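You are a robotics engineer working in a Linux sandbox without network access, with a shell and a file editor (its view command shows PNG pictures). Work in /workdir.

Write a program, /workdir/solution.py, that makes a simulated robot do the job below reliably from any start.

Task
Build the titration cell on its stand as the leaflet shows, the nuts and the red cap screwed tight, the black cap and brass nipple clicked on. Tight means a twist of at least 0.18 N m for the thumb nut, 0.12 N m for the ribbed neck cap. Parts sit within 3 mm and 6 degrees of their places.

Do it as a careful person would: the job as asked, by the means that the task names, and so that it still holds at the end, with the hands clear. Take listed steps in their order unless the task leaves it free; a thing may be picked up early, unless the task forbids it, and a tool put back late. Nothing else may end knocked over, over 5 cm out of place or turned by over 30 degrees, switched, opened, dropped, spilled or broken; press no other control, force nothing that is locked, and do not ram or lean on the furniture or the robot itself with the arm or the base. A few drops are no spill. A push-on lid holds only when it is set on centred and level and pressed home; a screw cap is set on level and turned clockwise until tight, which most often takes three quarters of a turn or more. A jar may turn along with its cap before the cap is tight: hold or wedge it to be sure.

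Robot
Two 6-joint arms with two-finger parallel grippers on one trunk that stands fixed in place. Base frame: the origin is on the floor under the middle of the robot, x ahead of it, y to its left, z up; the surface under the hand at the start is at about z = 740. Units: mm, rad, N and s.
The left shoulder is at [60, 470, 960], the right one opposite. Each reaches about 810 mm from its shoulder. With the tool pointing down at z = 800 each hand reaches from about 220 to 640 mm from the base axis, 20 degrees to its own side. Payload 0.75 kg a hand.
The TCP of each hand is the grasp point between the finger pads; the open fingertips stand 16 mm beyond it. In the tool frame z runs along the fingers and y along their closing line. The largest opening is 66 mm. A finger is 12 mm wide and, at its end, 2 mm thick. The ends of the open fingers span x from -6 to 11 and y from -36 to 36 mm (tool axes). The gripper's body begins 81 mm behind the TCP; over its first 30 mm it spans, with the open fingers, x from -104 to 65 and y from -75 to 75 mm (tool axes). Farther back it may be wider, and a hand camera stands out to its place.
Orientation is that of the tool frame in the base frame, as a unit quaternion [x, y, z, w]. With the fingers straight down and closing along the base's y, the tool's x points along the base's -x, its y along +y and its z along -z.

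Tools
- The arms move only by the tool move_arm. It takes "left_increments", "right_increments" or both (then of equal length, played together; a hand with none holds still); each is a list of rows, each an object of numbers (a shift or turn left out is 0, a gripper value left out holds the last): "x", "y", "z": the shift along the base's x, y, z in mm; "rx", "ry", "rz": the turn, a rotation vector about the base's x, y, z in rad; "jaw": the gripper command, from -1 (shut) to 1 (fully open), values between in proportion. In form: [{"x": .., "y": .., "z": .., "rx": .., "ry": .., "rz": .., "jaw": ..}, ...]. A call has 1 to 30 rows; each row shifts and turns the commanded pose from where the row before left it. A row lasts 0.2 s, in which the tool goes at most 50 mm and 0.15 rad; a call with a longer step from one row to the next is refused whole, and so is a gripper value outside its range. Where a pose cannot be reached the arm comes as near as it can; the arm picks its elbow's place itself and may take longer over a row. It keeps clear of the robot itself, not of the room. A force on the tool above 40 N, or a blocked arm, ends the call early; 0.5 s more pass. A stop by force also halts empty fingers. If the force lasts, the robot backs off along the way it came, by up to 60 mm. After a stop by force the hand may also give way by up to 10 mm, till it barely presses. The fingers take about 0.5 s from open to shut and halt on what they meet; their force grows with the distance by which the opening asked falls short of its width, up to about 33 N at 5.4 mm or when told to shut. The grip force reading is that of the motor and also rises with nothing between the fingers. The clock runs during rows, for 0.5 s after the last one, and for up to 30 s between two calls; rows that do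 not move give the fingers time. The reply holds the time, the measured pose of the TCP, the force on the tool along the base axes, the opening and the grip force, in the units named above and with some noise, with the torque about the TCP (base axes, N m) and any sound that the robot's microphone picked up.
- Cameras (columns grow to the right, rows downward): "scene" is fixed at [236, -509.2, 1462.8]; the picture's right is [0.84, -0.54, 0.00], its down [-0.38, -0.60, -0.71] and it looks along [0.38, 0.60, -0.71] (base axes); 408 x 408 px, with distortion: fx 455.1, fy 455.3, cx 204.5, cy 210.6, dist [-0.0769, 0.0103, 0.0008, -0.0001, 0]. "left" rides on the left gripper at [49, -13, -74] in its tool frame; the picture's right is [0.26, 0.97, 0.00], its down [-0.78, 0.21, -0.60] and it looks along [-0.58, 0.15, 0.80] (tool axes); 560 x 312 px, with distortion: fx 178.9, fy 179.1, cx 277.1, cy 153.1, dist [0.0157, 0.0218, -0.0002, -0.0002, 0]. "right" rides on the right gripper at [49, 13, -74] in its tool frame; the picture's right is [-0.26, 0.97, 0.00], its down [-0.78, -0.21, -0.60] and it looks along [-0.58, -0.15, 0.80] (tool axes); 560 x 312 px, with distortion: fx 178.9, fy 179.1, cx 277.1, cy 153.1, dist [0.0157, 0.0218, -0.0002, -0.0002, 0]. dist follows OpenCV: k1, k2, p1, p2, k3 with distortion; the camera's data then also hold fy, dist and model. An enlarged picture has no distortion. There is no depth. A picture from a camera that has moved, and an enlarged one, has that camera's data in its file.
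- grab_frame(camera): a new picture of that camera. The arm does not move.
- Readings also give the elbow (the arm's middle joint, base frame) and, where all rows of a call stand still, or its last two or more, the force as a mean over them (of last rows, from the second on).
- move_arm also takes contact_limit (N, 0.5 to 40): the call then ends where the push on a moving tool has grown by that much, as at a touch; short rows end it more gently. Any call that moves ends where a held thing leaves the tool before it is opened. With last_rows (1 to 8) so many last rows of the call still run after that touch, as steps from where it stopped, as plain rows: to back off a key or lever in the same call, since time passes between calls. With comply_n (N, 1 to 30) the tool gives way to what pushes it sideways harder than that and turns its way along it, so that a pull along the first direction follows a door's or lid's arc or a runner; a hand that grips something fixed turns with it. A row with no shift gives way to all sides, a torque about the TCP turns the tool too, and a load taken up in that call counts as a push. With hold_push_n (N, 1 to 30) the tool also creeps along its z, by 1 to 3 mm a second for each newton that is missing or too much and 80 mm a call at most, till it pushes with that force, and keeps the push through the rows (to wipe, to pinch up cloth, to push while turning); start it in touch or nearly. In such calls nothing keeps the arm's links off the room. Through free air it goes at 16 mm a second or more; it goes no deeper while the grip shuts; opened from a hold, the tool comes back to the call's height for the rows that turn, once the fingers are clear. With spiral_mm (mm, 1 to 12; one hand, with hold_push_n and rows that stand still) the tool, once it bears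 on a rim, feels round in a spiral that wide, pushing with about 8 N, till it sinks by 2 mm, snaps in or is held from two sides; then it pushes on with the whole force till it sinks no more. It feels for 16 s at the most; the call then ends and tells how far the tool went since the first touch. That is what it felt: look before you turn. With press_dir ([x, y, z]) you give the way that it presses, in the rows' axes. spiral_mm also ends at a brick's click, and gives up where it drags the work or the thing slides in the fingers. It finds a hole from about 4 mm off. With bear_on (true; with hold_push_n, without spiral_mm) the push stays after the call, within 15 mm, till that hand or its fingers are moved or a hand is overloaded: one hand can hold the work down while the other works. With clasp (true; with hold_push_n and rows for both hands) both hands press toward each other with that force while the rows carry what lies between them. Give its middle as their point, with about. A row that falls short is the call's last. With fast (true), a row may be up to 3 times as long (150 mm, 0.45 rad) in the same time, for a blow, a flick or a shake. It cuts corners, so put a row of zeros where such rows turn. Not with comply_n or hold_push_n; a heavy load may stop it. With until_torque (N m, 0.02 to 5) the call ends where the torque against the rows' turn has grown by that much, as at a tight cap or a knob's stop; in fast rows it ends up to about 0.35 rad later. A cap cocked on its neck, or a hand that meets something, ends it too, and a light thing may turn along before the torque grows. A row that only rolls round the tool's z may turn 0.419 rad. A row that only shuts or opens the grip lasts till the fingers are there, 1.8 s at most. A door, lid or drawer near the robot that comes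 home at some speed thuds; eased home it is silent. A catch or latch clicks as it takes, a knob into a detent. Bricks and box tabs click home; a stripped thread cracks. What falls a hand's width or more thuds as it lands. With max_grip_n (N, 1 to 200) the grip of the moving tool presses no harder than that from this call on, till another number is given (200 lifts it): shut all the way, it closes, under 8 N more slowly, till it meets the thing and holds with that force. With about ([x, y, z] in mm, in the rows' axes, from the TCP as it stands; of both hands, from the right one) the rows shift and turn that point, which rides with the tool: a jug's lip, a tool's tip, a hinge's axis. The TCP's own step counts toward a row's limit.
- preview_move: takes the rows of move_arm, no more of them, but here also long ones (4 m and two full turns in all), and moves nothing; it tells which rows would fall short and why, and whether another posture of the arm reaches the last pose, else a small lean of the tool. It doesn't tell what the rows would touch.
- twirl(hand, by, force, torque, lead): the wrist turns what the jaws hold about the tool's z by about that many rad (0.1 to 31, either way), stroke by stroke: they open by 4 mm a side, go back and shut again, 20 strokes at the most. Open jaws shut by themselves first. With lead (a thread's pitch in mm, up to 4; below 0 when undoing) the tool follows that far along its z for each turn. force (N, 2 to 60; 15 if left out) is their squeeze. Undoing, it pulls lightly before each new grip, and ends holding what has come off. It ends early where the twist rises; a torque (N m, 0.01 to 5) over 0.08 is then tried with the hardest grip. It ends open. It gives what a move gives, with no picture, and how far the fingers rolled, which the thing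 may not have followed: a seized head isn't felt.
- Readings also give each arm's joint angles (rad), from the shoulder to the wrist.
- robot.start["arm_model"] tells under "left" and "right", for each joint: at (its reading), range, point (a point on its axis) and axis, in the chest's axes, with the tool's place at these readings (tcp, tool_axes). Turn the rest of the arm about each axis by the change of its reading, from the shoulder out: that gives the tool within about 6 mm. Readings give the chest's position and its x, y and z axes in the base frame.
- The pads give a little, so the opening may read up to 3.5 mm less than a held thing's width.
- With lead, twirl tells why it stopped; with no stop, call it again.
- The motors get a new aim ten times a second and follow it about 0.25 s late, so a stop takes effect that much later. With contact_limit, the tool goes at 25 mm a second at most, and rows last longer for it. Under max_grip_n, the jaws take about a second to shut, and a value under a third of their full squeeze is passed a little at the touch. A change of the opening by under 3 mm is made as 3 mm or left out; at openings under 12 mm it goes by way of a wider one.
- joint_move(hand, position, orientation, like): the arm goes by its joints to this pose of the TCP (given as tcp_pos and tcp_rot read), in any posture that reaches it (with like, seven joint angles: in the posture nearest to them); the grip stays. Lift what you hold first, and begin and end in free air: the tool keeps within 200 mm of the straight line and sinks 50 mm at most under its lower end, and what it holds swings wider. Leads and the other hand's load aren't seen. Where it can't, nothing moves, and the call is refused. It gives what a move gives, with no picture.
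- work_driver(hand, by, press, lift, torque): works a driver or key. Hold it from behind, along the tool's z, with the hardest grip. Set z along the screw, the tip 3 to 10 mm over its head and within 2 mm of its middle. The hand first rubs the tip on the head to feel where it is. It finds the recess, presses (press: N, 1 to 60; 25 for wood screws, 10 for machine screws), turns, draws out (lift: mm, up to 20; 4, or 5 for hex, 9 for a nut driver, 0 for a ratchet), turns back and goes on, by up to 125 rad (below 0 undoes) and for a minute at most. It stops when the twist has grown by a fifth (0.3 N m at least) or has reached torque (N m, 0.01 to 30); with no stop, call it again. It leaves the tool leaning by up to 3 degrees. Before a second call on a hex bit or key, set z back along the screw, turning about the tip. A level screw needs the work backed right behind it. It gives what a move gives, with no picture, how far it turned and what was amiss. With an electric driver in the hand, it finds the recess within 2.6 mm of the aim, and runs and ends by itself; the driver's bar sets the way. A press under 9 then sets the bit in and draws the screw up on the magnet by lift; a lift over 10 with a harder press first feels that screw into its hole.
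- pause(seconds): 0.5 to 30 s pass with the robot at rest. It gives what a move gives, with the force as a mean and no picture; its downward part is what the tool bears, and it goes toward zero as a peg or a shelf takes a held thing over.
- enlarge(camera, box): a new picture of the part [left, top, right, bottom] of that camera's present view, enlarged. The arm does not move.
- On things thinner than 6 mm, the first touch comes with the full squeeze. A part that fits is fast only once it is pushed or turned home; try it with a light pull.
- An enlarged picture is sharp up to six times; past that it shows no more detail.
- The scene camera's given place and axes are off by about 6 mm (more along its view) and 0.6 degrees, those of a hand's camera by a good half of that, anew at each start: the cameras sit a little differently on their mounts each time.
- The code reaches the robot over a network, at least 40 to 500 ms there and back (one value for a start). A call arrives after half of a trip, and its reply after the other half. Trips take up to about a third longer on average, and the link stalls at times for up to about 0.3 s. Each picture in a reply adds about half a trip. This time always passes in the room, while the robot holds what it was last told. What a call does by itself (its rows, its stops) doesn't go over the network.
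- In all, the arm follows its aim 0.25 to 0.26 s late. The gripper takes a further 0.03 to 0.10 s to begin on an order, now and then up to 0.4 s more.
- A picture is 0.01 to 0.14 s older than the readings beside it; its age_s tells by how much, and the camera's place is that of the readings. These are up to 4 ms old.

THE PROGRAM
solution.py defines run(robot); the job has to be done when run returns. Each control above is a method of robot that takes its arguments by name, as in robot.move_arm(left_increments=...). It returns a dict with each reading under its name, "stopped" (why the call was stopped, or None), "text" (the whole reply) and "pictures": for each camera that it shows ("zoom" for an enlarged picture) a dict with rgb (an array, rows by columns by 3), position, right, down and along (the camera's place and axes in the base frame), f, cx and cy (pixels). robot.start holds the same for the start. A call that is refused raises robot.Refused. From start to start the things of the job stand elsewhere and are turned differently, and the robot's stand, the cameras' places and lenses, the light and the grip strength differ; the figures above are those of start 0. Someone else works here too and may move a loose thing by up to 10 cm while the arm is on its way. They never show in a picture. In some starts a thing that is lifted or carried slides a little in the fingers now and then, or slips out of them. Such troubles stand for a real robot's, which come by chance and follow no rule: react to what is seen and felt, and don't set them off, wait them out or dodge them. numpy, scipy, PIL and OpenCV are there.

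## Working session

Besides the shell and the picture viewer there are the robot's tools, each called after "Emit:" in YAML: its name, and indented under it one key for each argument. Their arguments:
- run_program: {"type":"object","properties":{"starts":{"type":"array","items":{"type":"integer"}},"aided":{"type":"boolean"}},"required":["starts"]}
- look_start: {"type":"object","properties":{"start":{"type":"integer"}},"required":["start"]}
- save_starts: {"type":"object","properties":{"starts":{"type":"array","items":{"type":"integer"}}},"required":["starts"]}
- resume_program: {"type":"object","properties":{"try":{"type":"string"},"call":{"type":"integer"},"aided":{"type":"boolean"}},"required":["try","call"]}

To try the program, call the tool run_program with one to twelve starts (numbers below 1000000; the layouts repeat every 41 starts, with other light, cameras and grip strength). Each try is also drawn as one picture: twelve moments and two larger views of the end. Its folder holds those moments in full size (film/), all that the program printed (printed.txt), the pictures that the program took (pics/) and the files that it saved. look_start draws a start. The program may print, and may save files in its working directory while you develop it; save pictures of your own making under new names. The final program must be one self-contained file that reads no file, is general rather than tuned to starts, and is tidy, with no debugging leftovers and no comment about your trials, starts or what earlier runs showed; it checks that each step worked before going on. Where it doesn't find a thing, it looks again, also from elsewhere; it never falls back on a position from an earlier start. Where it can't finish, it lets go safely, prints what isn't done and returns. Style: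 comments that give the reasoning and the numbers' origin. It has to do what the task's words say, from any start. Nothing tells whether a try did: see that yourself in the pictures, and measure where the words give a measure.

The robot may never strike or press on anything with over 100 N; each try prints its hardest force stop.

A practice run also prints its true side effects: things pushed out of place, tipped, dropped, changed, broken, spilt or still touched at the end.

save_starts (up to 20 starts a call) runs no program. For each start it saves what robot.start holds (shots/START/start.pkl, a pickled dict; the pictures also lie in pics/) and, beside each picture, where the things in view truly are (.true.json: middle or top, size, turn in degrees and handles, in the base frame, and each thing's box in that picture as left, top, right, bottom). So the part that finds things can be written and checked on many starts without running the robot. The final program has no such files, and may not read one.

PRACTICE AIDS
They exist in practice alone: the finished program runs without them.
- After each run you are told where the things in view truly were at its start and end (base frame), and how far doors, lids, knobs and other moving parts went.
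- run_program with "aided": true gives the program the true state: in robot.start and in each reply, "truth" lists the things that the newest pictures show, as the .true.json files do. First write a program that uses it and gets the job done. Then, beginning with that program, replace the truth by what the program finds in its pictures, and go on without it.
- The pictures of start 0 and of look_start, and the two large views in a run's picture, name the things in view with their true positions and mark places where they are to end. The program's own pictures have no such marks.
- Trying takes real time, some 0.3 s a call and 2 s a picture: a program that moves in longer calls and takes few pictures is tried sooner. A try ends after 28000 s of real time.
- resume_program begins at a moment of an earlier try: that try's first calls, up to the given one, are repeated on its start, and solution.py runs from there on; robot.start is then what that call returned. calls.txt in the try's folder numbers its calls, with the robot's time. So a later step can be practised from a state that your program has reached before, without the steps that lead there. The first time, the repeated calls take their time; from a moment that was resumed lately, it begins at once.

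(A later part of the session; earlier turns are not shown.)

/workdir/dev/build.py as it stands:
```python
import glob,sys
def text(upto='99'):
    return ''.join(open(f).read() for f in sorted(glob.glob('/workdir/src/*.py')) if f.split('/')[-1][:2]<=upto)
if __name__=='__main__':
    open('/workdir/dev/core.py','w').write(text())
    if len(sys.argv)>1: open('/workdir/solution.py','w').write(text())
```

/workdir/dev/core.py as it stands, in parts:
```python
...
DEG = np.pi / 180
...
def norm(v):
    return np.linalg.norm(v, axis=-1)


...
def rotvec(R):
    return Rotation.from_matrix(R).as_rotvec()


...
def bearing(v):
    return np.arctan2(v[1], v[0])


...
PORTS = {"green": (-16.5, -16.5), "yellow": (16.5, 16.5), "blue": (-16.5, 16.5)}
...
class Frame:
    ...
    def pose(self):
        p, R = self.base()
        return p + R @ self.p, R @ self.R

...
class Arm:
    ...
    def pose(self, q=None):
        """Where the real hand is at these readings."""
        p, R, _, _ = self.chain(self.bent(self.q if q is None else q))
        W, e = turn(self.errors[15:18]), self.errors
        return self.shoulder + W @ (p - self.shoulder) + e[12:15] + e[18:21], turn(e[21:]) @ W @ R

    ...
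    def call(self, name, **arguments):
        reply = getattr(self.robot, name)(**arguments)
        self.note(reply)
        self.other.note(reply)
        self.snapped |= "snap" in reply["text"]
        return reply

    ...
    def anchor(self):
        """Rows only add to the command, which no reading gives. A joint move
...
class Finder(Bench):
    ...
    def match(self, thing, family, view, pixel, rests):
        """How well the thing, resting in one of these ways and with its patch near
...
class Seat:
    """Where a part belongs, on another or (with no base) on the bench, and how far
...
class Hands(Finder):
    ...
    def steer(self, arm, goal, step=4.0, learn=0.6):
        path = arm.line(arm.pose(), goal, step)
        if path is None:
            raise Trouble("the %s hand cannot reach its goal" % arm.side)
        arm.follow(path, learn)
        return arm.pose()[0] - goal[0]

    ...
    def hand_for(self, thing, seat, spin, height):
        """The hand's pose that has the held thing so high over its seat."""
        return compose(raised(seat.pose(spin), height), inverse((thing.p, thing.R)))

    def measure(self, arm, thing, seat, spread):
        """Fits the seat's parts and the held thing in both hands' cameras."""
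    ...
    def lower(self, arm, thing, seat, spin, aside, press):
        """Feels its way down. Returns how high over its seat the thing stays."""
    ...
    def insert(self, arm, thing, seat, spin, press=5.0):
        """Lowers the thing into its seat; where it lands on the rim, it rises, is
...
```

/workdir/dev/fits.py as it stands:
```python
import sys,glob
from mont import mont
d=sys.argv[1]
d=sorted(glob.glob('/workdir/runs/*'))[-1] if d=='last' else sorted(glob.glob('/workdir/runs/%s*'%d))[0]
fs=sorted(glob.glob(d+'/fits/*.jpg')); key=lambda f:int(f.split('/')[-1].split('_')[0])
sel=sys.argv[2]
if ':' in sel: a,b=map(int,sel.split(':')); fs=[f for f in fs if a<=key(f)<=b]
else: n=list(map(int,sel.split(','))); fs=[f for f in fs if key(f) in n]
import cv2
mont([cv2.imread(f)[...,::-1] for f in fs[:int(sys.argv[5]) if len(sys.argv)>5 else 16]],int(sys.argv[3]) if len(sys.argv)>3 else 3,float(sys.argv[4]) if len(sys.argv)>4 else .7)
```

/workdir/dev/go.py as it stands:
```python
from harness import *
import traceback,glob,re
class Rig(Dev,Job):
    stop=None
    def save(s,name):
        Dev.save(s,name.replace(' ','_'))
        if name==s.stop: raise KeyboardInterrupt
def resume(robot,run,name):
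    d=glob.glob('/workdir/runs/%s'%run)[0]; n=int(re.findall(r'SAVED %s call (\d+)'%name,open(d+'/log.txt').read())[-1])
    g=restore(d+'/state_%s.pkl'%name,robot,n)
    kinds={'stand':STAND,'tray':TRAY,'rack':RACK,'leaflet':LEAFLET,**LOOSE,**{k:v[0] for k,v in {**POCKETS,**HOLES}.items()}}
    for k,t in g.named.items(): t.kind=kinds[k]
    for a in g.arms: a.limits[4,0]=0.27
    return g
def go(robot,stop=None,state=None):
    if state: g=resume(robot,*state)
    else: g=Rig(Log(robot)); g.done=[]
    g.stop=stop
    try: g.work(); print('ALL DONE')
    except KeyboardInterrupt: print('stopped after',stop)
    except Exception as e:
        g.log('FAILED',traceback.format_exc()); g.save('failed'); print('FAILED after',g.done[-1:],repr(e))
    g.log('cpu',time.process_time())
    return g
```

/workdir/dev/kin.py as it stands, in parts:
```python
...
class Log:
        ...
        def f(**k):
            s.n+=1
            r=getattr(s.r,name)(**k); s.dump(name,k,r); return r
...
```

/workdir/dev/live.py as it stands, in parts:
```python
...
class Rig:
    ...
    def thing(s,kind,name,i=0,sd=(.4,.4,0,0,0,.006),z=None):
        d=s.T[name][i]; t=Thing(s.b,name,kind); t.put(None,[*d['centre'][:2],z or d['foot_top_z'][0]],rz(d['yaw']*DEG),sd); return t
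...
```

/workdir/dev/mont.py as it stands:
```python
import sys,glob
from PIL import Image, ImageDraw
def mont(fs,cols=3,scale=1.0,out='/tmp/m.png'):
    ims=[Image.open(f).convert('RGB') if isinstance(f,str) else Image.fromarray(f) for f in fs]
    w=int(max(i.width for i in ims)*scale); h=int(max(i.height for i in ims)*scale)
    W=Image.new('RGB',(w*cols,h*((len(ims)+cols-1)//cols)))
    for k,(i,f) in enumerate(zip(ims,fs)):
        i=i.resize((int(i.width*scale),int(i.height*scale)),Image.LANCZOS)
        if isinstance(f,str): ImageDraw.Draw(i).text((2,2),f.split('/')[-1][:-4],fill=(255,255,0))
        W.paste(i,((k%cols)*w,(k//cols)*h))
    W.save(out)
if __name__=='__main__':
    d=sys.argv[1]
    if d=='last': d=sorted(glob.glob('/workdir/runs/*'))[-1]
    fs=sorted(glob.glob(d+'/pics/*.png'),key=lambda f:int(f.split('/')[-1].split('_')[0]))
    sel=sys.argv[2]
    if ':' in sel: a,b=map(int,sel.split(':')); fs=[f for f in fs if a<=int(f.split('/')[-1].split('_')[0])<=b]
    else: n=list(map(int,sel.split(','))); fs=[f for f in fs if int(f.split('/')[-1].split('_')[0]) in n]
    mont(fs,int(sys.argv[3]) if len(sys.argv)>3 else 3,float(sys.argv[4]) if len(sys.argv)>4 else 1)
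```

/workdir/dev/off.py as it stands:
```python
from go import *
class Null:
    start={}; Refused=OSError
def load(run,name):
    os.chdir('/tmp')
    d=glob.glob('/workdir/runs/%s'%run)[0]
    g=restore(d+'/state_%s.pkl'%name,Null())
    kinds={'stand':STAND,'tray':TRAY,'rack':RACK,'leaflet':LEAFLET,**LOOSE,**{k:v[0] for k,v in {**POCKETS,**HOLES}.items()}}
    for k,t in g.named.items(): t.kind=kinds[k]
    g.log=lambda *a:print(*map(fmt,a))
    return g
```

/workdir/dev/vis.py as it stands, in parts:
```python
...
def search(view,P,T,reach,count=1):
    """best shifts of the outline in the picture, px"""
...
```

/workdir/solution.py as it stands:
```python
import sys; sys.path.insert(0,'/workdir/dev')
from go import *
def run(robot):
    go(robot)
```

View /tmp/m.png

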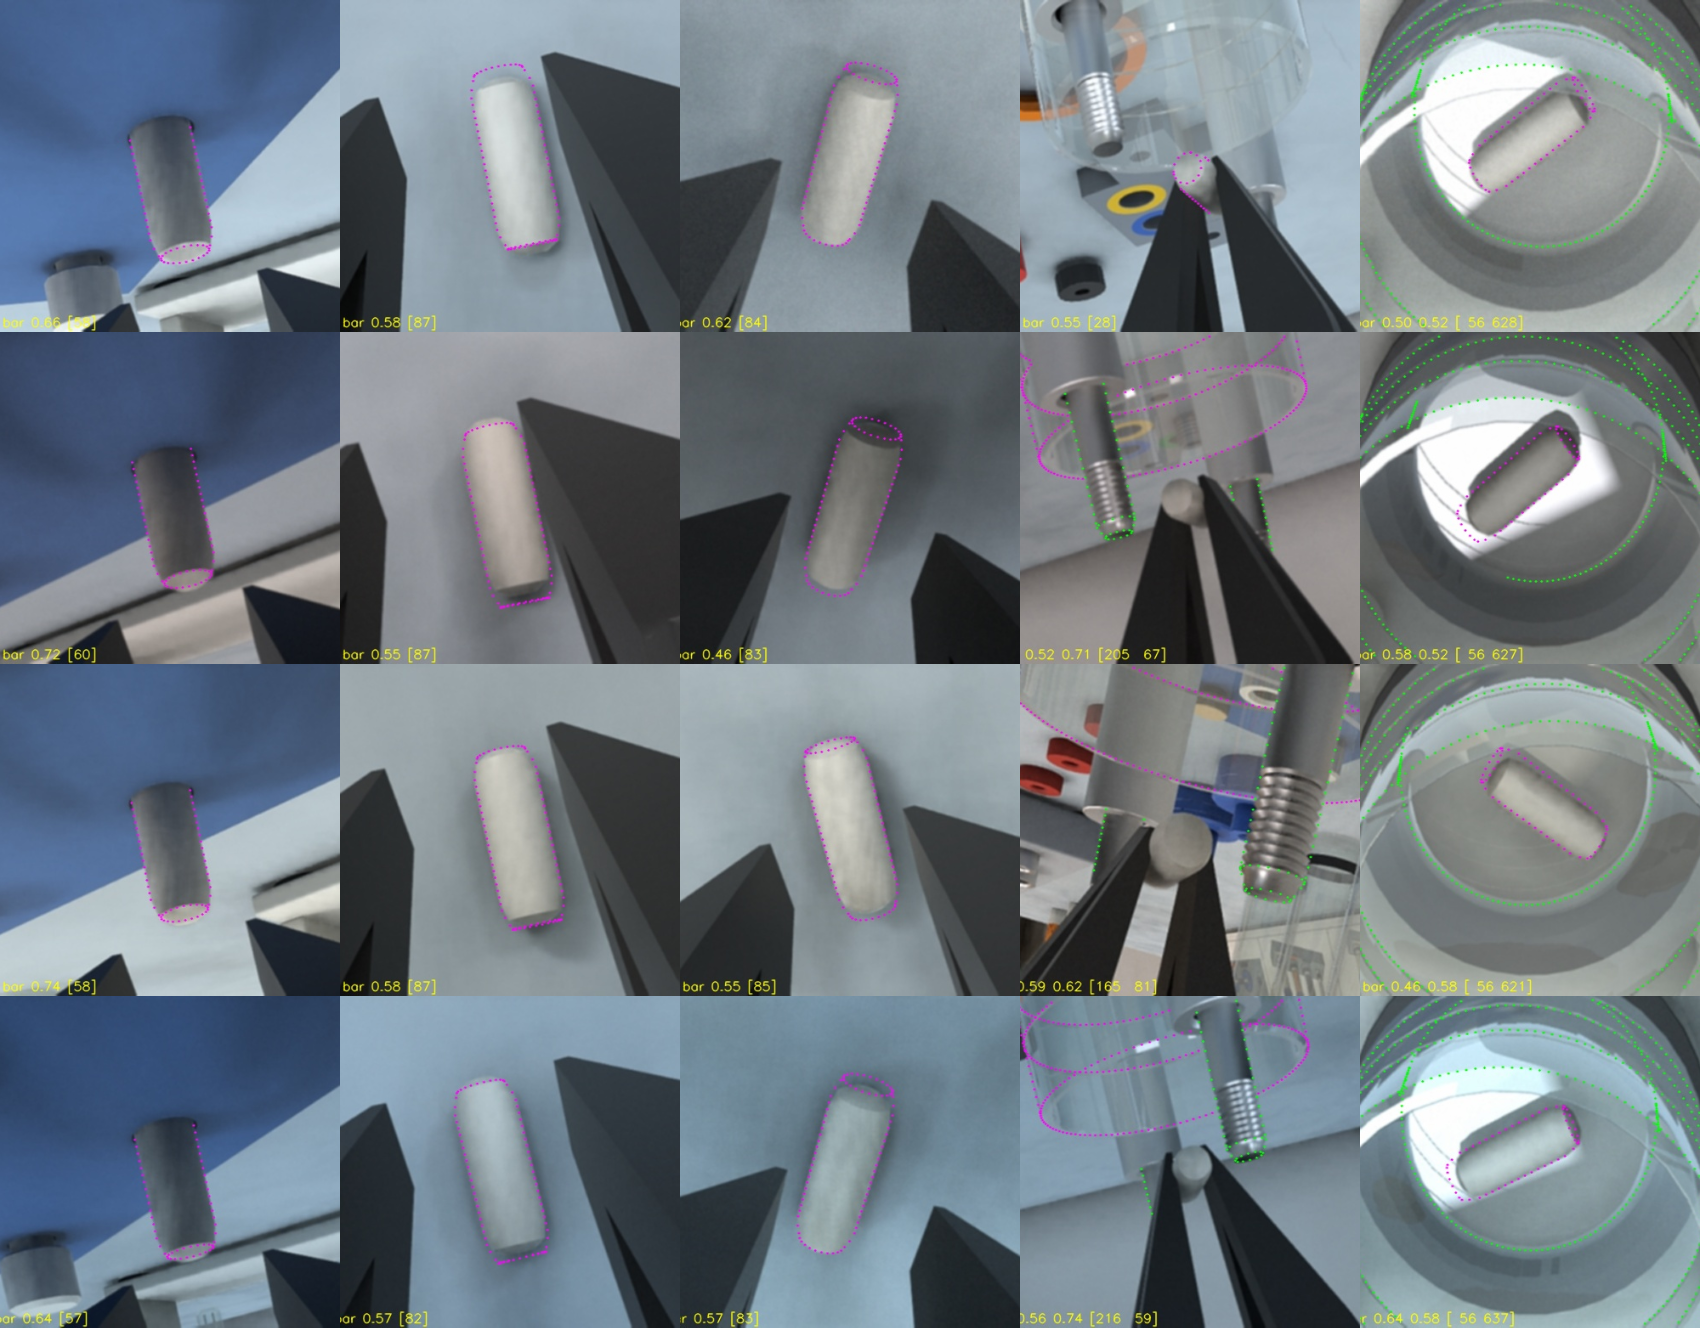

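```bash
cd /workdir && cat >> dev/off.py <<'E'
import kin
def pic(run,n):
    d='/workdir/runs/'+run; ns=[c[0] for c in kin.load(d) if c[1]=='enlarge']
    fs=sorted(glob.glob(d+'/pics/*_zoom.png'),key=lambda f:int(f.split('/')[-1].split('_')[0]))
    assert len(fs)==len(ns),(len(fs),len(ns))
    return cv2.imread(fs[ns.index(n)])
E
cat > /tmp/a.py <<'E'
import sys; sys.path.insert(0,'/workdir/dev')
from off import *
ims=[pic('043_start%d'%a,n) for a,n in ((7,299),(3,237),(11,207),(5,245))]
ims=[cv2.resize(i[50:270,200:360],None,fx=2.4,fy=2.4,interpolation=cv2.INTER_CUBIC) for i in ims]
ims=[cv2.normalize(i,None,0,255,cv2.NORM_MINMAX) for i in ims]
cv2.imwrite('/tmp/m.png',np.hstack(ims))
E
python3 /tmp/a.py && echo ok; sed -n 1,60p dev/fitdims.py
```

```text
ok
from off import *
def fitdims(make,D,free,views,poses,sigmas=(3,2,1.4,0.9,0.7),cam=(.3,.3,.3,.002,.002,.002),blockers=None,sd0=1.5):
    """views[i]=(view,k): sees the object at poses[k]=[x,y,z,yaw] (x,y,yaw free); each view has a small own error"""
    D=dict(D); nf=len(free); npz=3*len(poses); tw=np.zeros((len(views),6)); N=nf+npz+6*len(views)
    def body(E,k,j):
        b=Body(make(E),np.array(poses[k][:3],float),rz(poses[k][3])); return b.moved(tw[j],b.middle) if j is not None else b
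    for sigma in sigmas:
        Js=[];ds=[];ss=[]
        for j,(v,k) in enumerate(views):
            b=body(D,k,j); step=max(5.0137*norm(b.middle-v.eye)/v.f,.4137); P,T,Nn=b.edges(v.eye,step); idx=np.flatnonzero(v.inside(v.project(P)))
            for o in [b]+(blockers[j] if blockers else []): idx=idx[~o.hides(v.eye,P[idx]+.05*Nn[idx]+.8*unit(v.eye-P[idx]))]
            if getattr(v,'mask',None) is not None:
                u=v.project(P[idx]).astype(int); idx=idx[~v.mask[u[:,1],u[:,0]]]
            if len(idx)<5: continue
            u=v.project(P[idx]); n=v.across(P[idx],T[idx]); d,s=v.peaks(u,n,int(3*sigma)+2); J=np.zeros((len(idx),N))
            for i,key in enumerate(free):
                for eps in (1e-4,-1e-4):
                    E=dict(D); E[key]+=eps; P2=Body(make(E),b.p,b.R).edges(v.eye,step)[0]
                    if len(P2)==len(P): J[:,i]=((v.project(P2[idx])-u)*n).sum(1)/eps; break
            J[:,nf+3*k:nf+3*k+3]=v.rates(P[idx],n,b.p)[:,[0,1,5]]; J[:,nf+npz+6*j:][:,:6]=v.rates(P[idx],n,b.middle)
            Js.append(J); ds.append(d); ss.append(s)
        J,d,s=np.vstack(Js),np.vstack(ds),np.vstack(ss); z=np.zeros(N)
        reg=np.r_[np.full(nf,1/sd0**2),np.tile([.01,.01,100],len(poses)),np.tile(1/np.square(cam),len(views))]; z0=np.r_[np.zeros(nf+npz),tw.ravel()]
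        for _ in range(10):
            r=s*np.exp(-.5*((d-(J@z)[:,None])/sigma)**2); tot=r.sum(1); t=(r*d).sum(1)/(tot+1e-9); w=tot/(tot+.25)/(4*sigma**2)
            H=J.T@(J*w[:,None])+np.diag(reg); z=np.linalg.solve(H,J.T@(w*t)-reg*z0)
        for i,key in enumerate(free): D[key]+=z[i]
        for k,p in enumerate(poses): p[0]+=z[nf+3*k]; p[1]+=z[nf+3*k+1]; p[3]+=z[nf+3*k+2]
        tw+=z[nf+npz:].reshape(-1,6)
    sd=np.sqrt(np.diag(np.linalg.inv(H)))
    print('support %.2f rms %.2f'%((tot/(tot+.25)).mean(),np.sqrt((w*(t-J@z)**2).sum()/w.sum())),' '.join('%s=%.2f(%.2f)'%(k,D[k],sd[i]) for i,k in enumerate(free)))
    return D,[body(D,k,j) for j,(v,k) in enumerate(views)]
def darkmask(v):
    g=v.image.max(2); m=(g<75).astype(np.uint8); m=cv2.morphologyEx(m,cv2.MORPH_OPEN,np.ones((9,9)))
    n,l,st,_=cv2.connectedComponentsWithStats(m); out=np.zeros(m.shape,np.uint8)
    for i in range(1,n):
        if st[i,1]+st[i,3]>=m.shape[0]: out[l==i]=1
    return cv2.dilate(out,np.ones((9,9)))>0
```

View /tmp/m.png

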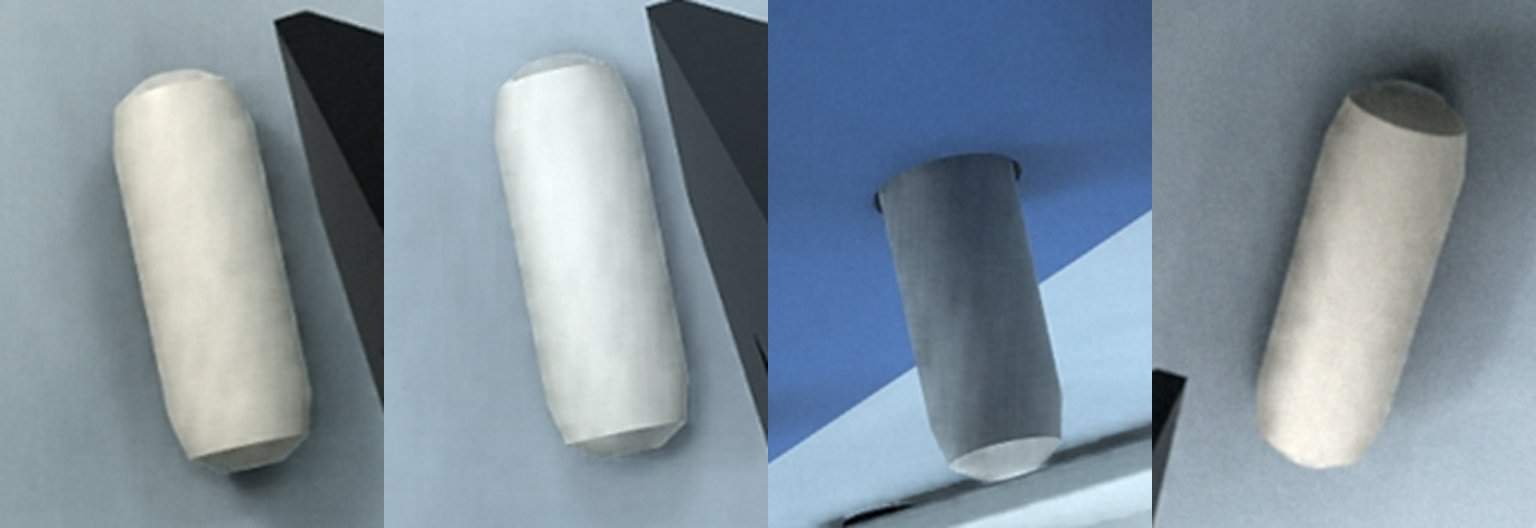

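```bash
cd /workdir && for s in 7 12; do awk '/SAVED survey call/{f=1} f' runs/043_start$s/log.txt | awk '/SAVED stand call/{exit} 1' | grep -E "workplace|drag|grasped|AGAIN" | cut -c1-150; done; grep -h workplace runs/043*/log.txt;  awk '/SAVED cup call/{f=1} f' runs/043_start10/log.txt | grep -vE "sink|lower|^    " | cut -c1-130 | tail -22
```

```text
71 workplace 2.32 [477.8  50.  740. ] [380.   0. 740.] []
81 grasped stand 7.90 7.30 [-1.1  1.2 -0.7] [-3.1  3.8  1.9]
82    drag [-35.1 -21.   -0. ] [0. 0. 0.] [16.9  2.7 -1.5]
88 dragged [29.4 17.5 -0. ] -89.44
88 AGAIN stand
97 grasped stand 7.30 7.30 [-0.8  1.4  0.3] [-1.7  2.5  0.4]
98    drag [-25.9 -16.5  -0. ] [0. 0. 0.] [13.2  1.4 -1.8]
99    drag [-15.4  -9.4  -0. ] [-23.3 -14.9   0. ] [11.8 11.6 -3.1]
104 dragged [12.5  8.8 -0. ] -86.36
104 AGAIN stand
114 grasped stand 7.90 7.30 [-0.6 -0.1 -0.6] [ 1.3 -2.2  8.4]
115    drag [-11.6  -8.1   0. ] [0. 0. 0.] [-0.3 10.4 -1. ]
116    drag [-11.7  -7.9   0. ] [-10.5  -7.3   0. ] [ 5.  14.6 -0.4]
117    drag [-11.5  -7.4   0. ] [-21.  -14.4   0. ] [ 8.3 17.7  4.4]
122 dragged [12.3  8.4 -0. ] -86.29
122 AGAIN stand
134 grasped stand 7.90 7.30 [-1.3  1.2 -0.3] [-1.4  4.   0.8]
135    drag [-10.7  -8.9   0. ] [0. 0. 0.] [-2.9 17.5  2. ]
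136    drag [-11.   -7.9   0. ] [-9.7 -8.   0. ] [ 0.3 19.8  2.9]
137    drag [-10.6  -7.    0. ] [-19.6 -15.2   0. ] [ 5.7 18.5  7.9]
142 dragged [11.2  7.8 -0. ] -85.87
142 AGAIN stand
151 grasped stand 7.90 7.30 [-0.9  0.6 -1.9] [-4.8  7.   2.6]
152    drag [-10.4  -8.    0. ] [0. 0. 0.] [ 9.4 -3.7 -3.6]
153    drag [-10.2  -7.2   0. ] [-9.3 -7.2  0. ] [ 2.  17.   2.5]
154    drag [-8.  -5.1  0. ] [-18.5 -13.6   0. ] [ 1.3 23.2  3.7]
155    drag [-6.3 -3.2  0. ] [-25.8 -18.3   0. ] [ 4.4 23.3  7.3]
160 dragged [ 7.   4.1 -0. ] -84.62
72 workplace 3.71 [530.6  93.5 740. ] [370.  10. 740.] []
83 grasped stand 8.00 7.30 [-0.4 -0.2 -0.8] [-0.8  1.1  2.8]
84    drag [-27.3 -18.3  -0. ] [0. 0. 0.] [13.4  6.4  1.8]
85    drag [-23.9 -15.2  -0. ] [-24.5 -16.5   0. ] [10.1 22.7  7.1]
91 dragged [25.2 14.9  0. ] -102.74
91 AGAIN stand
100 grasped stand 8.00 7.30 [-0.3  0.7 -0.1] [-1.1  2.5  3.3]
101    drag [-22.2 -13.7  -0. ] [0. 0. 0.] [13.5  0.3 -3.7]
102    drag [-13.6  -9.1  -0. ] [-19.9 -12.3   0. ] [11.4 14.8  5.8]
107 dragged [12.8 10.4 -0. ] -100.04
107 AGAIN stand
117 grasped stand 8.00 7.30 [-0.3  0.5 -0. ] [-4.3  5.9  0.4]
118    drag [-11.7 -10.    0. ] [0. 0. 0.] [-2.3 15.   3.6]
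119    drag [-11.9  -8.    0. ] [-10.5  -9.    0. ] [ 0.2 22.   5.7]
120    drag [-9.6 -3.8  0. ] [-21.2 -16.2   0. ] [ 4.7 20.7  3.7]
125 dragged [10.2  6.2 -0. ] -99.78
125 AGAIN stand
135 grasped stand 8.00 7.30 [-0.1  0.3 -0.2] [-2.9  5.1  3. ]
136    drag [-9.3 -6.5  0. ] [0. 0. 0.] [1.2 7.  0.1]
137    drag [-9.2 -6.1  0. ] [-8.3 -5.8  0. ] [ 1.9 14.9  3.4]
138    drag [-9.  -5.7  0. ] [-16.6 -11.3   0. ] [ 4.6 16.1  3.8]
139    drag [-0.2  1.1 -0. ] [-24.8 -16.4   0. ] [  7.9   8.  -18.7]
144 dragged [-3.1 -1.7 -0. ] -97.10
71 workplace 7.08 [518.8  86.7 740. ] [400. 110. 740.] ['gasket']
69 workplace 2.56 [493.2  55.5 740. ] [400.  90. 740.] []
72 workplace 3.71 [530.6  93.5 740. ] [370.  10. 740.] []
75 workplace 7.25 [527.2  80.5 740. ] [400. 100. 740.] ['gasket']
75 workplace 2.08 [470.3  86.3 740. ] [400. 100. 740.] []
87 workplace 2.44 [459.9  68.9 740. ] [380.  80. 740.] []
75 workplace 2.62 [472.6  92.  740. ] [370.  30. 740.] []
71 workplace 2.32 [477.8  50.  740. ] [380.   0. 740.] []
73 workplace 6.34 [497.3  76.5 740. ] [410. 100. 740.] ['gasket']
69 workplace 1.68 [459.2  65.2 740. ] [390.  30. 740.] []
231.106 right stir bar 0.75 [57] d [-0.   0.2 -0.4] [ 0.5 -0.2  0. ] 0.09s
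237 grasped stir bar 7.20 8.90 [ 0.3 -0.2 -0.1] [-3.8 -0.8  3. ]
238 lifted 7.20 [ 3.6  2.6 -3.1]
242.107 right stir bar 0.72 [20] d [ 2.4 -2.   0.8] [ 0.1  0.2 -0.1] 0.06s
256.108 right stir bar 0.57 [85] d [0.1 2.2 0. ] [ 0.   0.  -0.8] 0.07s
256 plan stir bar -13.73 ('left', 90)
261.109 left stir bar 0.61 [81] d [-0.3 -0.8 -0.2] [-0.1 -0.1  0.1] 0.06s
263.110 left stir bar 0.59 [84] d [0.2 0.  0. ] [-0.  -0.   0.3] 0.06s
266 FAILED Traceback (most recent call last):
  File "/workdir/dev/go.py", line 19, in go
  File "/workdir/dev/core.py", line 1897, in work
  File "/workdir/dev/core.py", line 1801, in persist
  File "/workdir/dev/core.py", line 1897, in <lambda>
  File "/workdir/dev/core.py", line 1845, in lay_in
  File "/workdir/dev/core.py", line 1471, in take
  File "/workdir/dev/core.py", line 1462, in grasp
  File "/workdir/dev/core.py", line 1439, in reach
  File "/workdir/dev/core.py", line 1417, in steer
core.Trouble: the left hand cannot reach its goal

266 SAVED failed call 266
266 cpu 32.22
```

```bash
cd /workdir && python3 -c "
import cv2
im=cv2.imread('runs/043_start7/film.png'); print(im.shape)
h=im.shape[0]; cv2.imwrite('/tmp/m.png',im[int(h*0.52):])
"; ls runs/043_start7/film; cat runs/043_start7/printed.txt | tail -5
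```

```text
(1000, 1280, 3)
00_0s.png
01_55s.png
02_107s.png
03_185s.png
04_290s.png
05_446s.png
06_626s.png
07_818s.png
08_1007s.png
09_1240s.png
10_1527s.png
11_1831s.png
ALL DONE
```

View /tmp/m.png

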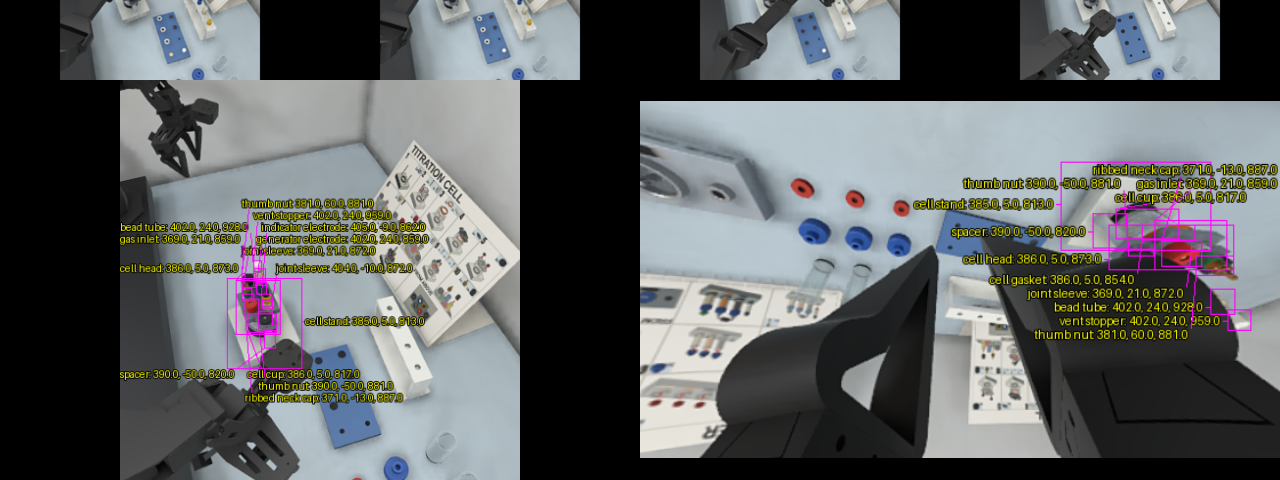

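```bash
cd /workdir && cat > dev/slides.py <<'E'
import sys,glob,re,numpy as np
for d in sorted(glob.glob('/workdir/runs/%s*'%sys.argv[1]),key=lambda d:int(d.split('start')[-1])):
    cur=None; out=[]; tot=None
    for l in open(d+'/log.txt'):
        m=re.match(r'\d+ grasped (.*?) [\d.]+ ',l)
        if m: cur=m.group(1); tot=np.zeros(6)
        m=re.match(r'[\d.]+ (left|right) ([a-z ]+?) ([\d.]+) .*d \[(.*?)\] \[(.*?)\]',l)
        if m and m.group(2)==cur and float(m.group(3))>.4: tot+=np.array((m.group(4)+' '+m.group(5)).split(),float)
        if '_over' in l and cur:
            out.append('%.0f/%.0f'%(np.linalg.norm(tot[:3]),np.linalg.norm(tot[3:]))); cur=None
    print(d.split('/')[-1],' '.join(out))
E
python3 dev/slides.py 043; awk '/SAVED red_cap call/{f=1} f' runs/043_start5/log.txt | awk '/SAVED first_sleeve call/{exit} 1' | grep -v "sink 10\|sink 6.5\|sink 1[07].5\|sink 12\|sink 7"| cut -c1-120 | head -64
```

```text
043_start2 1/0 1/1 3/0 1/0 1/0 1/1 1/1 1/2 1/0 2/0
043_start3 1/1 2/1 2/1 1/0 1/0 0/1 1/0 2/1 1/0 1/1 1/3 0/1 1/1 1/1 2/1 1/0 1/0 0/1 1/2 2/1 2/4
043_start5 1/1 1/1 3/2 1/0 1/0 1/0 1/0 1/1 1/0 1/1 5/0 1/1 2/0 1/1 2/1 3/1 1/1 1/0 1/2
043_start6 1/1 1/2 1/1
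043_start7 2/1 1/2 3/0 1/0 1/0 1/0 0/0 1/1 1/0 1/1 1/1 1/1 1/0 1/0 0/1 1/0 1/0 1/0 1/3
043_start8 2/1 2/0 3/0 1/0 0/1 1/1 1/0 3/5 2/4 2/0 3/1 3/3 1/1 4/1 2/0 1/0 1/1 1/1 3/2
043_start9 2/1 2/1 3/1 2/1 1/3 1/0 1/0 1/0 1/0 1/1 2/2 1/1 1/1 1/0 1/1 0/0 0/0 2/0 1/0 1/0 0/0 1/0
043_start10 1/1 2/1 2/0
043_start11 1/0 1/0 1/0 2/0 1/0 1/2 2/1 2/2 1/0 1/0 1/2 1/0 1/0 2/0 1/0 1/1 0/0 1/0 1/4
043_start12 2/1 2/1 5/2 1/0 1/0 1/1 1/0 1/1 1/0 1/1 1/1 0/0 0/0 1/2 1/0 1/1 2/1 1/0 1/1
638 SAVED red_cap call 638
638 plan first sleeve 5.46 ('right', 35)
643.232 right first sleeve 0.61 [158] d [-1.3 -0.3  0.4] [0.4 0.1 0.4] 0.07s
645.233 right first sleeve 0.67 [163] d [-0.1 -0.3 -0.1] [0.1 0.1 0.1] 0.06s
648    sink 3.0 [-0.1  1.4  0.7] [0.3 1.1 2.5]
650 grasped first sleeve 19.80 20.90 [0.  0.8 0.3] [-2.  -3.1  2. ]
651 lifted 19.80 [ 0.  -0.6 -3.5]
656.234 left head 0.75 0.43 [265  14] d [-0.8 -0.7 -0.3] [0.  0.1 0. ] 0.21s
656.235 left first sleeve 0.62 [111] d [0.3 0.9 0.1] [-0.3 -0.4  0. ] 0.09s
657.236 right head 0.72 0.74 [325   6] d [-0.4  0.6 -0. ] [0.  0.  0.1] 0.21s
657.237 right first sleeve 0.58 [124] d [ 0.5 -1.  -0.2] [-0.5  0.4  0. ] 0.07s
657 SAVED first_sleeve_over call 657
660    sink 3.5 [-0.  -0.4  1.4] [-0.4 -0.4  0.8]
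661    lower 14.0 15.1 [ 0.  -0.1  1.1] [-0.9 -1.1  0.8]
662    lower 12.0 12.1 [-0.2  0.2  0.1] [-3.2 -3.7  0.1]
663    lower 10.0 11.3 [0.7 0.1 1.2] [-0.5 -1.2  5.1]
665.238 left head 0.75 0.60 [275  29] d [-0.  -0.2 -0.1] [0. 0. 0.] 0.19s
665.239 left first sleeve 0.63 [110] d [-0.2 -0.3 -0.6] [-0.2 -0.8 -0.4] 0.07s
666.240 right head 0.69 0.77 [343   5] d [-0.   0.2  0.3] [ 0.  0. -0.] 0.31s
666.241 right first sleeve 0.54 [118] d [0.2 0.1 0.4] [0.5 0.4 0.3] 0.07s
669    sink 3.5 [ 0.  -0.1 -0.1] [1.2 0.7 1.5]
670    lower 13.9 15.0 [-0.5  0.4  1.1] [ 0.2 -0.6  1.7]
671    lower 11.9 12.8 [-0.3  0.5  0.9] [-0.4 -0.9  1.4]
672    lower 9.9 11.8 [-0.   1.2  1.9] [1.2 0.9 4.7]
673    lower 7.9 11.8 [0.4 1.8 3.9] [1.8 1.6 7.9]
675.242 left head 0.75 0.59 [274  29] d [ 0.3 -0.  -0.1] [-0.  0. -0.] 0.21s
675.243 left first sleeve 0.62 [108] d [ 0.  -0.2  0.2] [-0.6 -0.1 -0.2] 0.07s
676.244 right head 0.71 0.78 [338   4] d [-0.2  0.1 -0.1] [0. 0. 0.] 0.21s
676.245 right first sleeve 0.58 [116] d [0.1 0.  0.1] [0.5 0.3 0.3] 0.07s
679    sink 3.5 [-1.4 -0.7 -1.4] [-3.1 -6.  -0.4]
680    lower 12.6 11.9 [-1.1  0.3 -0.7] [-2.  -1.2  0.7]
681    lower 9.9 11.6 [-0.5  0.5  1.6] [-0.9 -0.2  3.9]
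683.246 left head 0.75 0.63 [270  28] d [ 0.1 -0.2 -0. ] [ 0.  0. -0.] 0.23s
683.247 left first sleeve 0.62 [108] d [ 0.1 -0.  -0.1] [-0.5 -0.3 -0.3] 0.07s
684.248 right head 0.70 0.78 [340   5] d [0.  0.1 0.1] [ 0. -0.  0.] 0.23s
684.249 right first sleeve 0.59 [117] d [ 0.1 -0.   0. ] [0.6 0.2 0.2] 0.08s
687    sink 3.5 [-0.4  0.5 -0.8] [-0.2 -0.3  1.6]
688    lower 13.1 12.8 [-0.6  0.1 -0.3] [1.4 1.  1.7]
689    lower 10.8 11.8 [-0.5  0.1  1. ] [ 0.6 -0.8  5.3]
690    lower 8.8 11.8 [0.1 0.3 3. ] [ 0.8 -1.8  7.6]
692.250 left head 0.75 0.67 [269  27] d [-0.1 -0.1  0. ] [ 0.  0. -0.] 0.21s
692.251 left first sleeve 0.61 [107] d [-0.4 -0.4 -0.4] [-1.7  0.9 -0. ] 0.07s
693.252 right head 0.70 0.78 [335   5] d [-0.1  0.2  0.1] [0. 0. 0.] 0.20s
693.253 right first sleeve 0.56 [116] d [0.1 0.3 0.4] [0.1 0.3 0.2] 0.07s
696    sink 3.5 [-0.9  0.9 -0.6] [1.  1.5 1.5]
697    lower 13.4 13.1 [-0.9  0.7 -0.4] [0.1 1.  1.9]
698    lower 11.1 12.1 [-1.   0.6  1. ] [-2.9 -5.1  0.7]
699    lower 9.1 12.0 [-0.1  1.   2.9] [-1.8 -3.8  2.1]
700    lower 7.1 12.1 [0.6 1.8 5. ] [0.6 1.3 7.2]
702.254 left head 0.74 0.63 [268  16] d [0.1 0.1 0.1] [ 0.  0. -0.] 0.28s
702.255 left first sleeve 0.59 [105] d [-0.3 -0.3 -0.2] [-0.2 -0.  -0.1] 0.07s
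703.256 right head 0.71 0.79 [319   4] d [-0.2  0.3 -0.1] [-0.   0.1  0.1] 0.21s
703.257 right first sleeve 0.57 [116] d [0.2 0.3 0.4] [0.1 0.2 0.1] 0.07s
706    sink 3.5 [0.4 0.4 1. ] [1.6 1.6 1.5]
707    lower 14.0 14.7 [0.4 0.  0.7] [-0.4 -2.1  1.4]
708    lower 12.0 12.3 [-0.4  0.2  0.3] [ 0.7 -0.6  2. ]
709    lower 10.0 10.7 [-0.7 -0.1  0.7] [ 0.3 -0.3  2.2]
710    lower 8.0 8.2 [-0.5  0.1  0.3] [0.1 1.2 2.2]
711    lower 6.0 7.0 [-0.4  0.7  1. ] [-0.7 -1.6  2.7]
712    lower 4.0 5.3 [-0.6  0.6  1.3] [-0.1 -0.4  2.6]
713    lower 2.0 4.0 [-0.6  0.5  2. ] [-0.5 -1.3  3.6]
714    lower 0.0 1.4 [-0.4  0.6  1.4] [-0.5 -0.1  2.6]
715    lower -2.0 0.3 [-0.5  0.8  2.3] [-1.7 -0.9  3.2]
716    lower -4.0 0.3 [-0.3  1.1  4.3] [-2.3 -4.2  6.7]
```

```bash
cd /workdir && cat > dev/tries.py <<'E'
import sys,glob,re,collections
T=collections.defaultdict(list)
for pat in sys.argv[1:]:
  for d in sorted(glob.glob('/workdir/runs/%s*'%pat),key=lambda d:int(d.split('start')[-1])):
    cur=None
    for l in open(d+'/log.txt'):
        m=re.search(r'SAVED (\w+)_over',l)
        if m: cur=m.group(1); n=0; was=False
        elif cur:
            low=' lower ' in l
            if low and not was: n+=1
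            if 'TEXT' not in l: was=low
            if re.search('SEATED|LOST|FAILED',l): T[cur].append(n); cur=None
for k,v in T.items(): print(k,*v)
E
python3 dev/tries.py 043; grep -l spiral runs/*/solution.py dev/*.py | head
```

```text
first_spacer 1 1 1 1 1 1 1 1 1 1
second_spacer 1 1 1 2 1 1 1 1 1 1
cup 1 1 1 1 1 1 1 1 1 1
gasket 1 4 2 5 1 1 1 1 2
head 1 1 1 1 1 1 1 1
first_nut 1 2 1 1 1 1 1 1
second_nut 1 1 1 1 2 2 1 1
septum 1 1 2 3 1 1 1 1
red_cap 1 1 1 1 1 1 1 1
first_sleeve 1 7 6 1 1 1 1 1
second_sleeve 1 8 1 1 1 2 1
third_sleeve 1 1 1 2 1 2 1
generator 1 2 1 1 1 1 1
indicator 1 1 1 1 1 1 1
gas_inlet 1 1 1 1 1 1 1
nipple 1 1 2 1 1 1 1
black_cap 3 1 1 1 1 1 1 1 1 1 1 2 1 1 1
bead_tube 1 1 1 1 1
stopper 1 1 1 1 1
```

```bash
cd /workdir && python3 dev/build.py && cat > solution.py <<'E'
import sys; sys.path.insert(0,'/workdir/dev')
from go import *
def run(robot):
    g=resume(robot,'043_start5','first_sleeve_over'); t=g.named; thing=t['first sleeve']; arm=thing.parent
    seat=Seat(t['head'],(*PORTS['blue'],14),12.5)
    spin=bearing((seat.pose()[1].T@thing.pose()[1])[:,0])
    for aside in ([1.5,0,0],[0,1.5,0],[-1.2,-1.2,0],[1,-1,0],[-1.5,.5,0]):
        above=g.lower(arm,thing,seat,spin,np.array(aside,float),5.0)
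        print('above',above,thing.pose()[0]-seat.pose()[0])
        if above>seat.entry-2.5:
            t0=arm.call('pause',seconds=.5)['time_s']
            r=arm.call('move_arm',**{arm.side+'_increments':[{}]*3},hold_push_n=4,spiral_mm=3,press_dir=[0,0,-1])
            print('   t',r['time_s']-t0,r['stopped'],[l for l in r['text'].split('\n') if not l.startswith(('left','right','chest','time'))])
            print('   now',thing.pose()[0]-seat.pose()[0],arm.force,arm.gap)
            arm.way=np.zeros(6); arm.anchor(); print('   anchored',thing.pose()[0]-seat.pose()[0],arm.force)
        g.steer(arm,g.hand_for(thing,seat,spin,seat.entry+13),learn=.3)
        p,R,s=thing.p.copy(),thing.R.copy(),t['stand'].p.copy()
        g.measure(arm,thing,seat,[1,.1,1,.03,.03,.005]); print('   slid',thing.p-p,rotvec(thing.R@R.T)/DEG,'stand',t['stand'].p-s)
E
```

```text
(no output)
```

Emit:
resume_program:
  try: "runs/043_start5"
  call: 657

```text
start 5: the program ran to its end; ended at 1111 s after 56 calls; force stops 0; side effects: tc sleeve0 is still touched; picture: runs/044_start5/film.png
truly, at the start (base frame, mm): cell stand middle [463.0, 68.0, 813.0], turned -90.0 degrees; cell cup middle [646.0, 153.0, 777.0], turned -100.0 degrees; cell gasket middle [435.0, 214.0, 745.0], turned -118.0 degrees; cell head middle [474.0, 420.0, 754.0], turned -111.0 degrees; spacer middle [509.0, -66.0, 784.0], turned -87.0 degrees; spacer middle [513.0, -121.0, 784.0], turned -87.0 degrees; joint sleeve middle [455.0, -69.0, 754.0], turned -87.0 degrees; joint sleeve middle [458.0, -124.0, 754.0], turned -87.0 degrees; joint sleeve middle [461.0, -179.0, 754.0], turned -87.0 degrees; septum plug middle [464.0, -234.0, 751.0], turned -87.0 degrees; generator electrode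 middle [635.0, -172.0, 806.0], turned -91.0 degrees; indicator electrode middle [632.0, -272.0, 810.0], turned -91.0 degrees; gas inlet middle [636.0, -122.0, 807.0], turned -91.0 degrees; bead tube middle [633.0, -222.0, 848.0], turned -91.0 degrees; vent stopper middle [519.0, -231.0, 754.0], turned -87.0 degrees; thumb nut middle [557.0, 205.0, 748.0], turned -125.0 degrees
truly, at the end (base frame, mm): cell stand middle [379.0, 84.0, 813.0], turned -88.0 degrees; cell cup middle [379.0, 83.0, 817.0], turned -104.0 degrees; cell gasket middle [379.0, 82.0, 854.0], turned -134.0 degrees; cell head middle [380.0, 83.0, 873.0], turned -88.0 degrees; joint sleeve middle [397.0, 106.0, 903.0], turned -39.0 degrees; joint sleeve middle [457.0, -125.0, 754.0], turned -87.0 degrees; joint sleeve middle [460.0, -180.0, 754.0], turned -87.0 degrees; septum plug middle [364.0, 66.0, 886.0], turned -17.0 degrees; generator electrode middle [635.0, -172.0, 806.0], turned -91.0 degrees; indicator electrode middle [632.0, -272.0, 810.0], turned -91.0 degrees; gas inlet middle [636.0, -122.0, 807.0], turned -91.0 degrees; bead tube middle [633.0, -222.0, 848.0], turned -91.0 degrees; vent stopper middle [517.0, -232.0, 754.0], turned -87.0 degrees; thumb nut middle [377.0, 139.0, 881.0], turned -167.0 degrees; thumb nut middle [381.0, 29.0, 881.0], turned -59.0 degrees; ribbed neck cap middle [364.0, 66.0, 887.0], turned 162.0 degrees
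above 12.253399378640552 [ 2.6  1.1 12.3]
   t 17.299999999999955 stopped in row 3 (right hand): it sank and bears again, or is held from two sides; the commanded pose is now the measured one ['the right tool went since the first touch: [-5.2, -8.2, -7.3]', 'stopped in row 3 (right hand): it sank and bears again, or is held from two sides; the commanded pose is now the measured one']
   now [-2.9 -6.1  5.4] [-1.9 -0.   6.2] 19.5
   anchored [-3.7 -6.9  4.3] [3.3 5.6 2.2]
   slid [0. 0. 0.] [ 0.  0. -0.] stand [ 0.2 -0.   0. ]
above 9.370726536588563 [-0.8 -0.7  9.4]
   slid [ 0. -0. -0.] [ 0. -0. -0.] stand [ 0.1  0.  -0. ]
above 9.389099554416248 [-0.1  1.   9.4]
   slid [ 0. -0. -0.] [ 0.  0. -0.] stand [0. 0. 0.]
above 9.23530798099489 [ 2.3 -0.   9.2]
   slid [ 0. -0. -0.] [-0. -0. -0.] stand [-0.  0.  0.]
above 9.389788215337262 [-1.2  2.2  9.4]
   slid [-0. -0.  0.] [ 0. -0. -0.] stand [ 0. -0. -0.]
```

```bash
cd /workdir && grep -v "sink\|lower" runs/044_start5/log.txt | head -12 | cut -c1-140; cd dev; python3 fits.py 044_start5 668:672 2 0.8 4
```

```text
664 TEXT the right tool went since the first touch: [-5.2, -8.2, -7.3]
664 TEXT stopped in row 3 (right hand): it sank and bears again, or is held from two sides; the commanded pose is now the measured one
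667.1 left head 0.74 0.59 [274  19] d [ 0.2 -0.1  0.1] [-0.   0.1 -0. ] 0.23s
667.2 left first sleeve 0.26 [111] d [ 0.3  0.4 -0.1] [-0.4  1.2  0.5] 0.07s
668.3 right head 0.71 0.79 [333   4] d [-0.2  0.4 -0.1] [0.  0.  0.1] 0.20s
668.4 right first sleeve 0.29 [117] d [0.2 0.3 1.5] [1.8 0.3 0.8] 0.07s
674.5 left head 0.73 0.57 [270  19] d [-0.  -0.2 -0.2] [ 0.  0. -0.] 0.21s
674.6 left first sleeve 0.29 [114] d [0.5 0.5 0.9] [-4.2  1.6 -0.4] 0.07s
675.7 right head 0.71 0.78 [324   5] d [0.2 0.1 0.2] [0. 0. 0.] 0.18s
675.8 right first sleeve 0.29 [122] d [-0.1 -0.1 -2.5] [0.9 1.1 0.9] 0.06s
690.9 left head 0.72 0.63 [267  16] d [ 0.1 -0.1 -0. ] [0. 0. 0.] 0.21s
690.10 left first sleeve 0.27 [122] d [1.8 3.1 2.7] [-1.5  4.8  2.3] 0.07s
```

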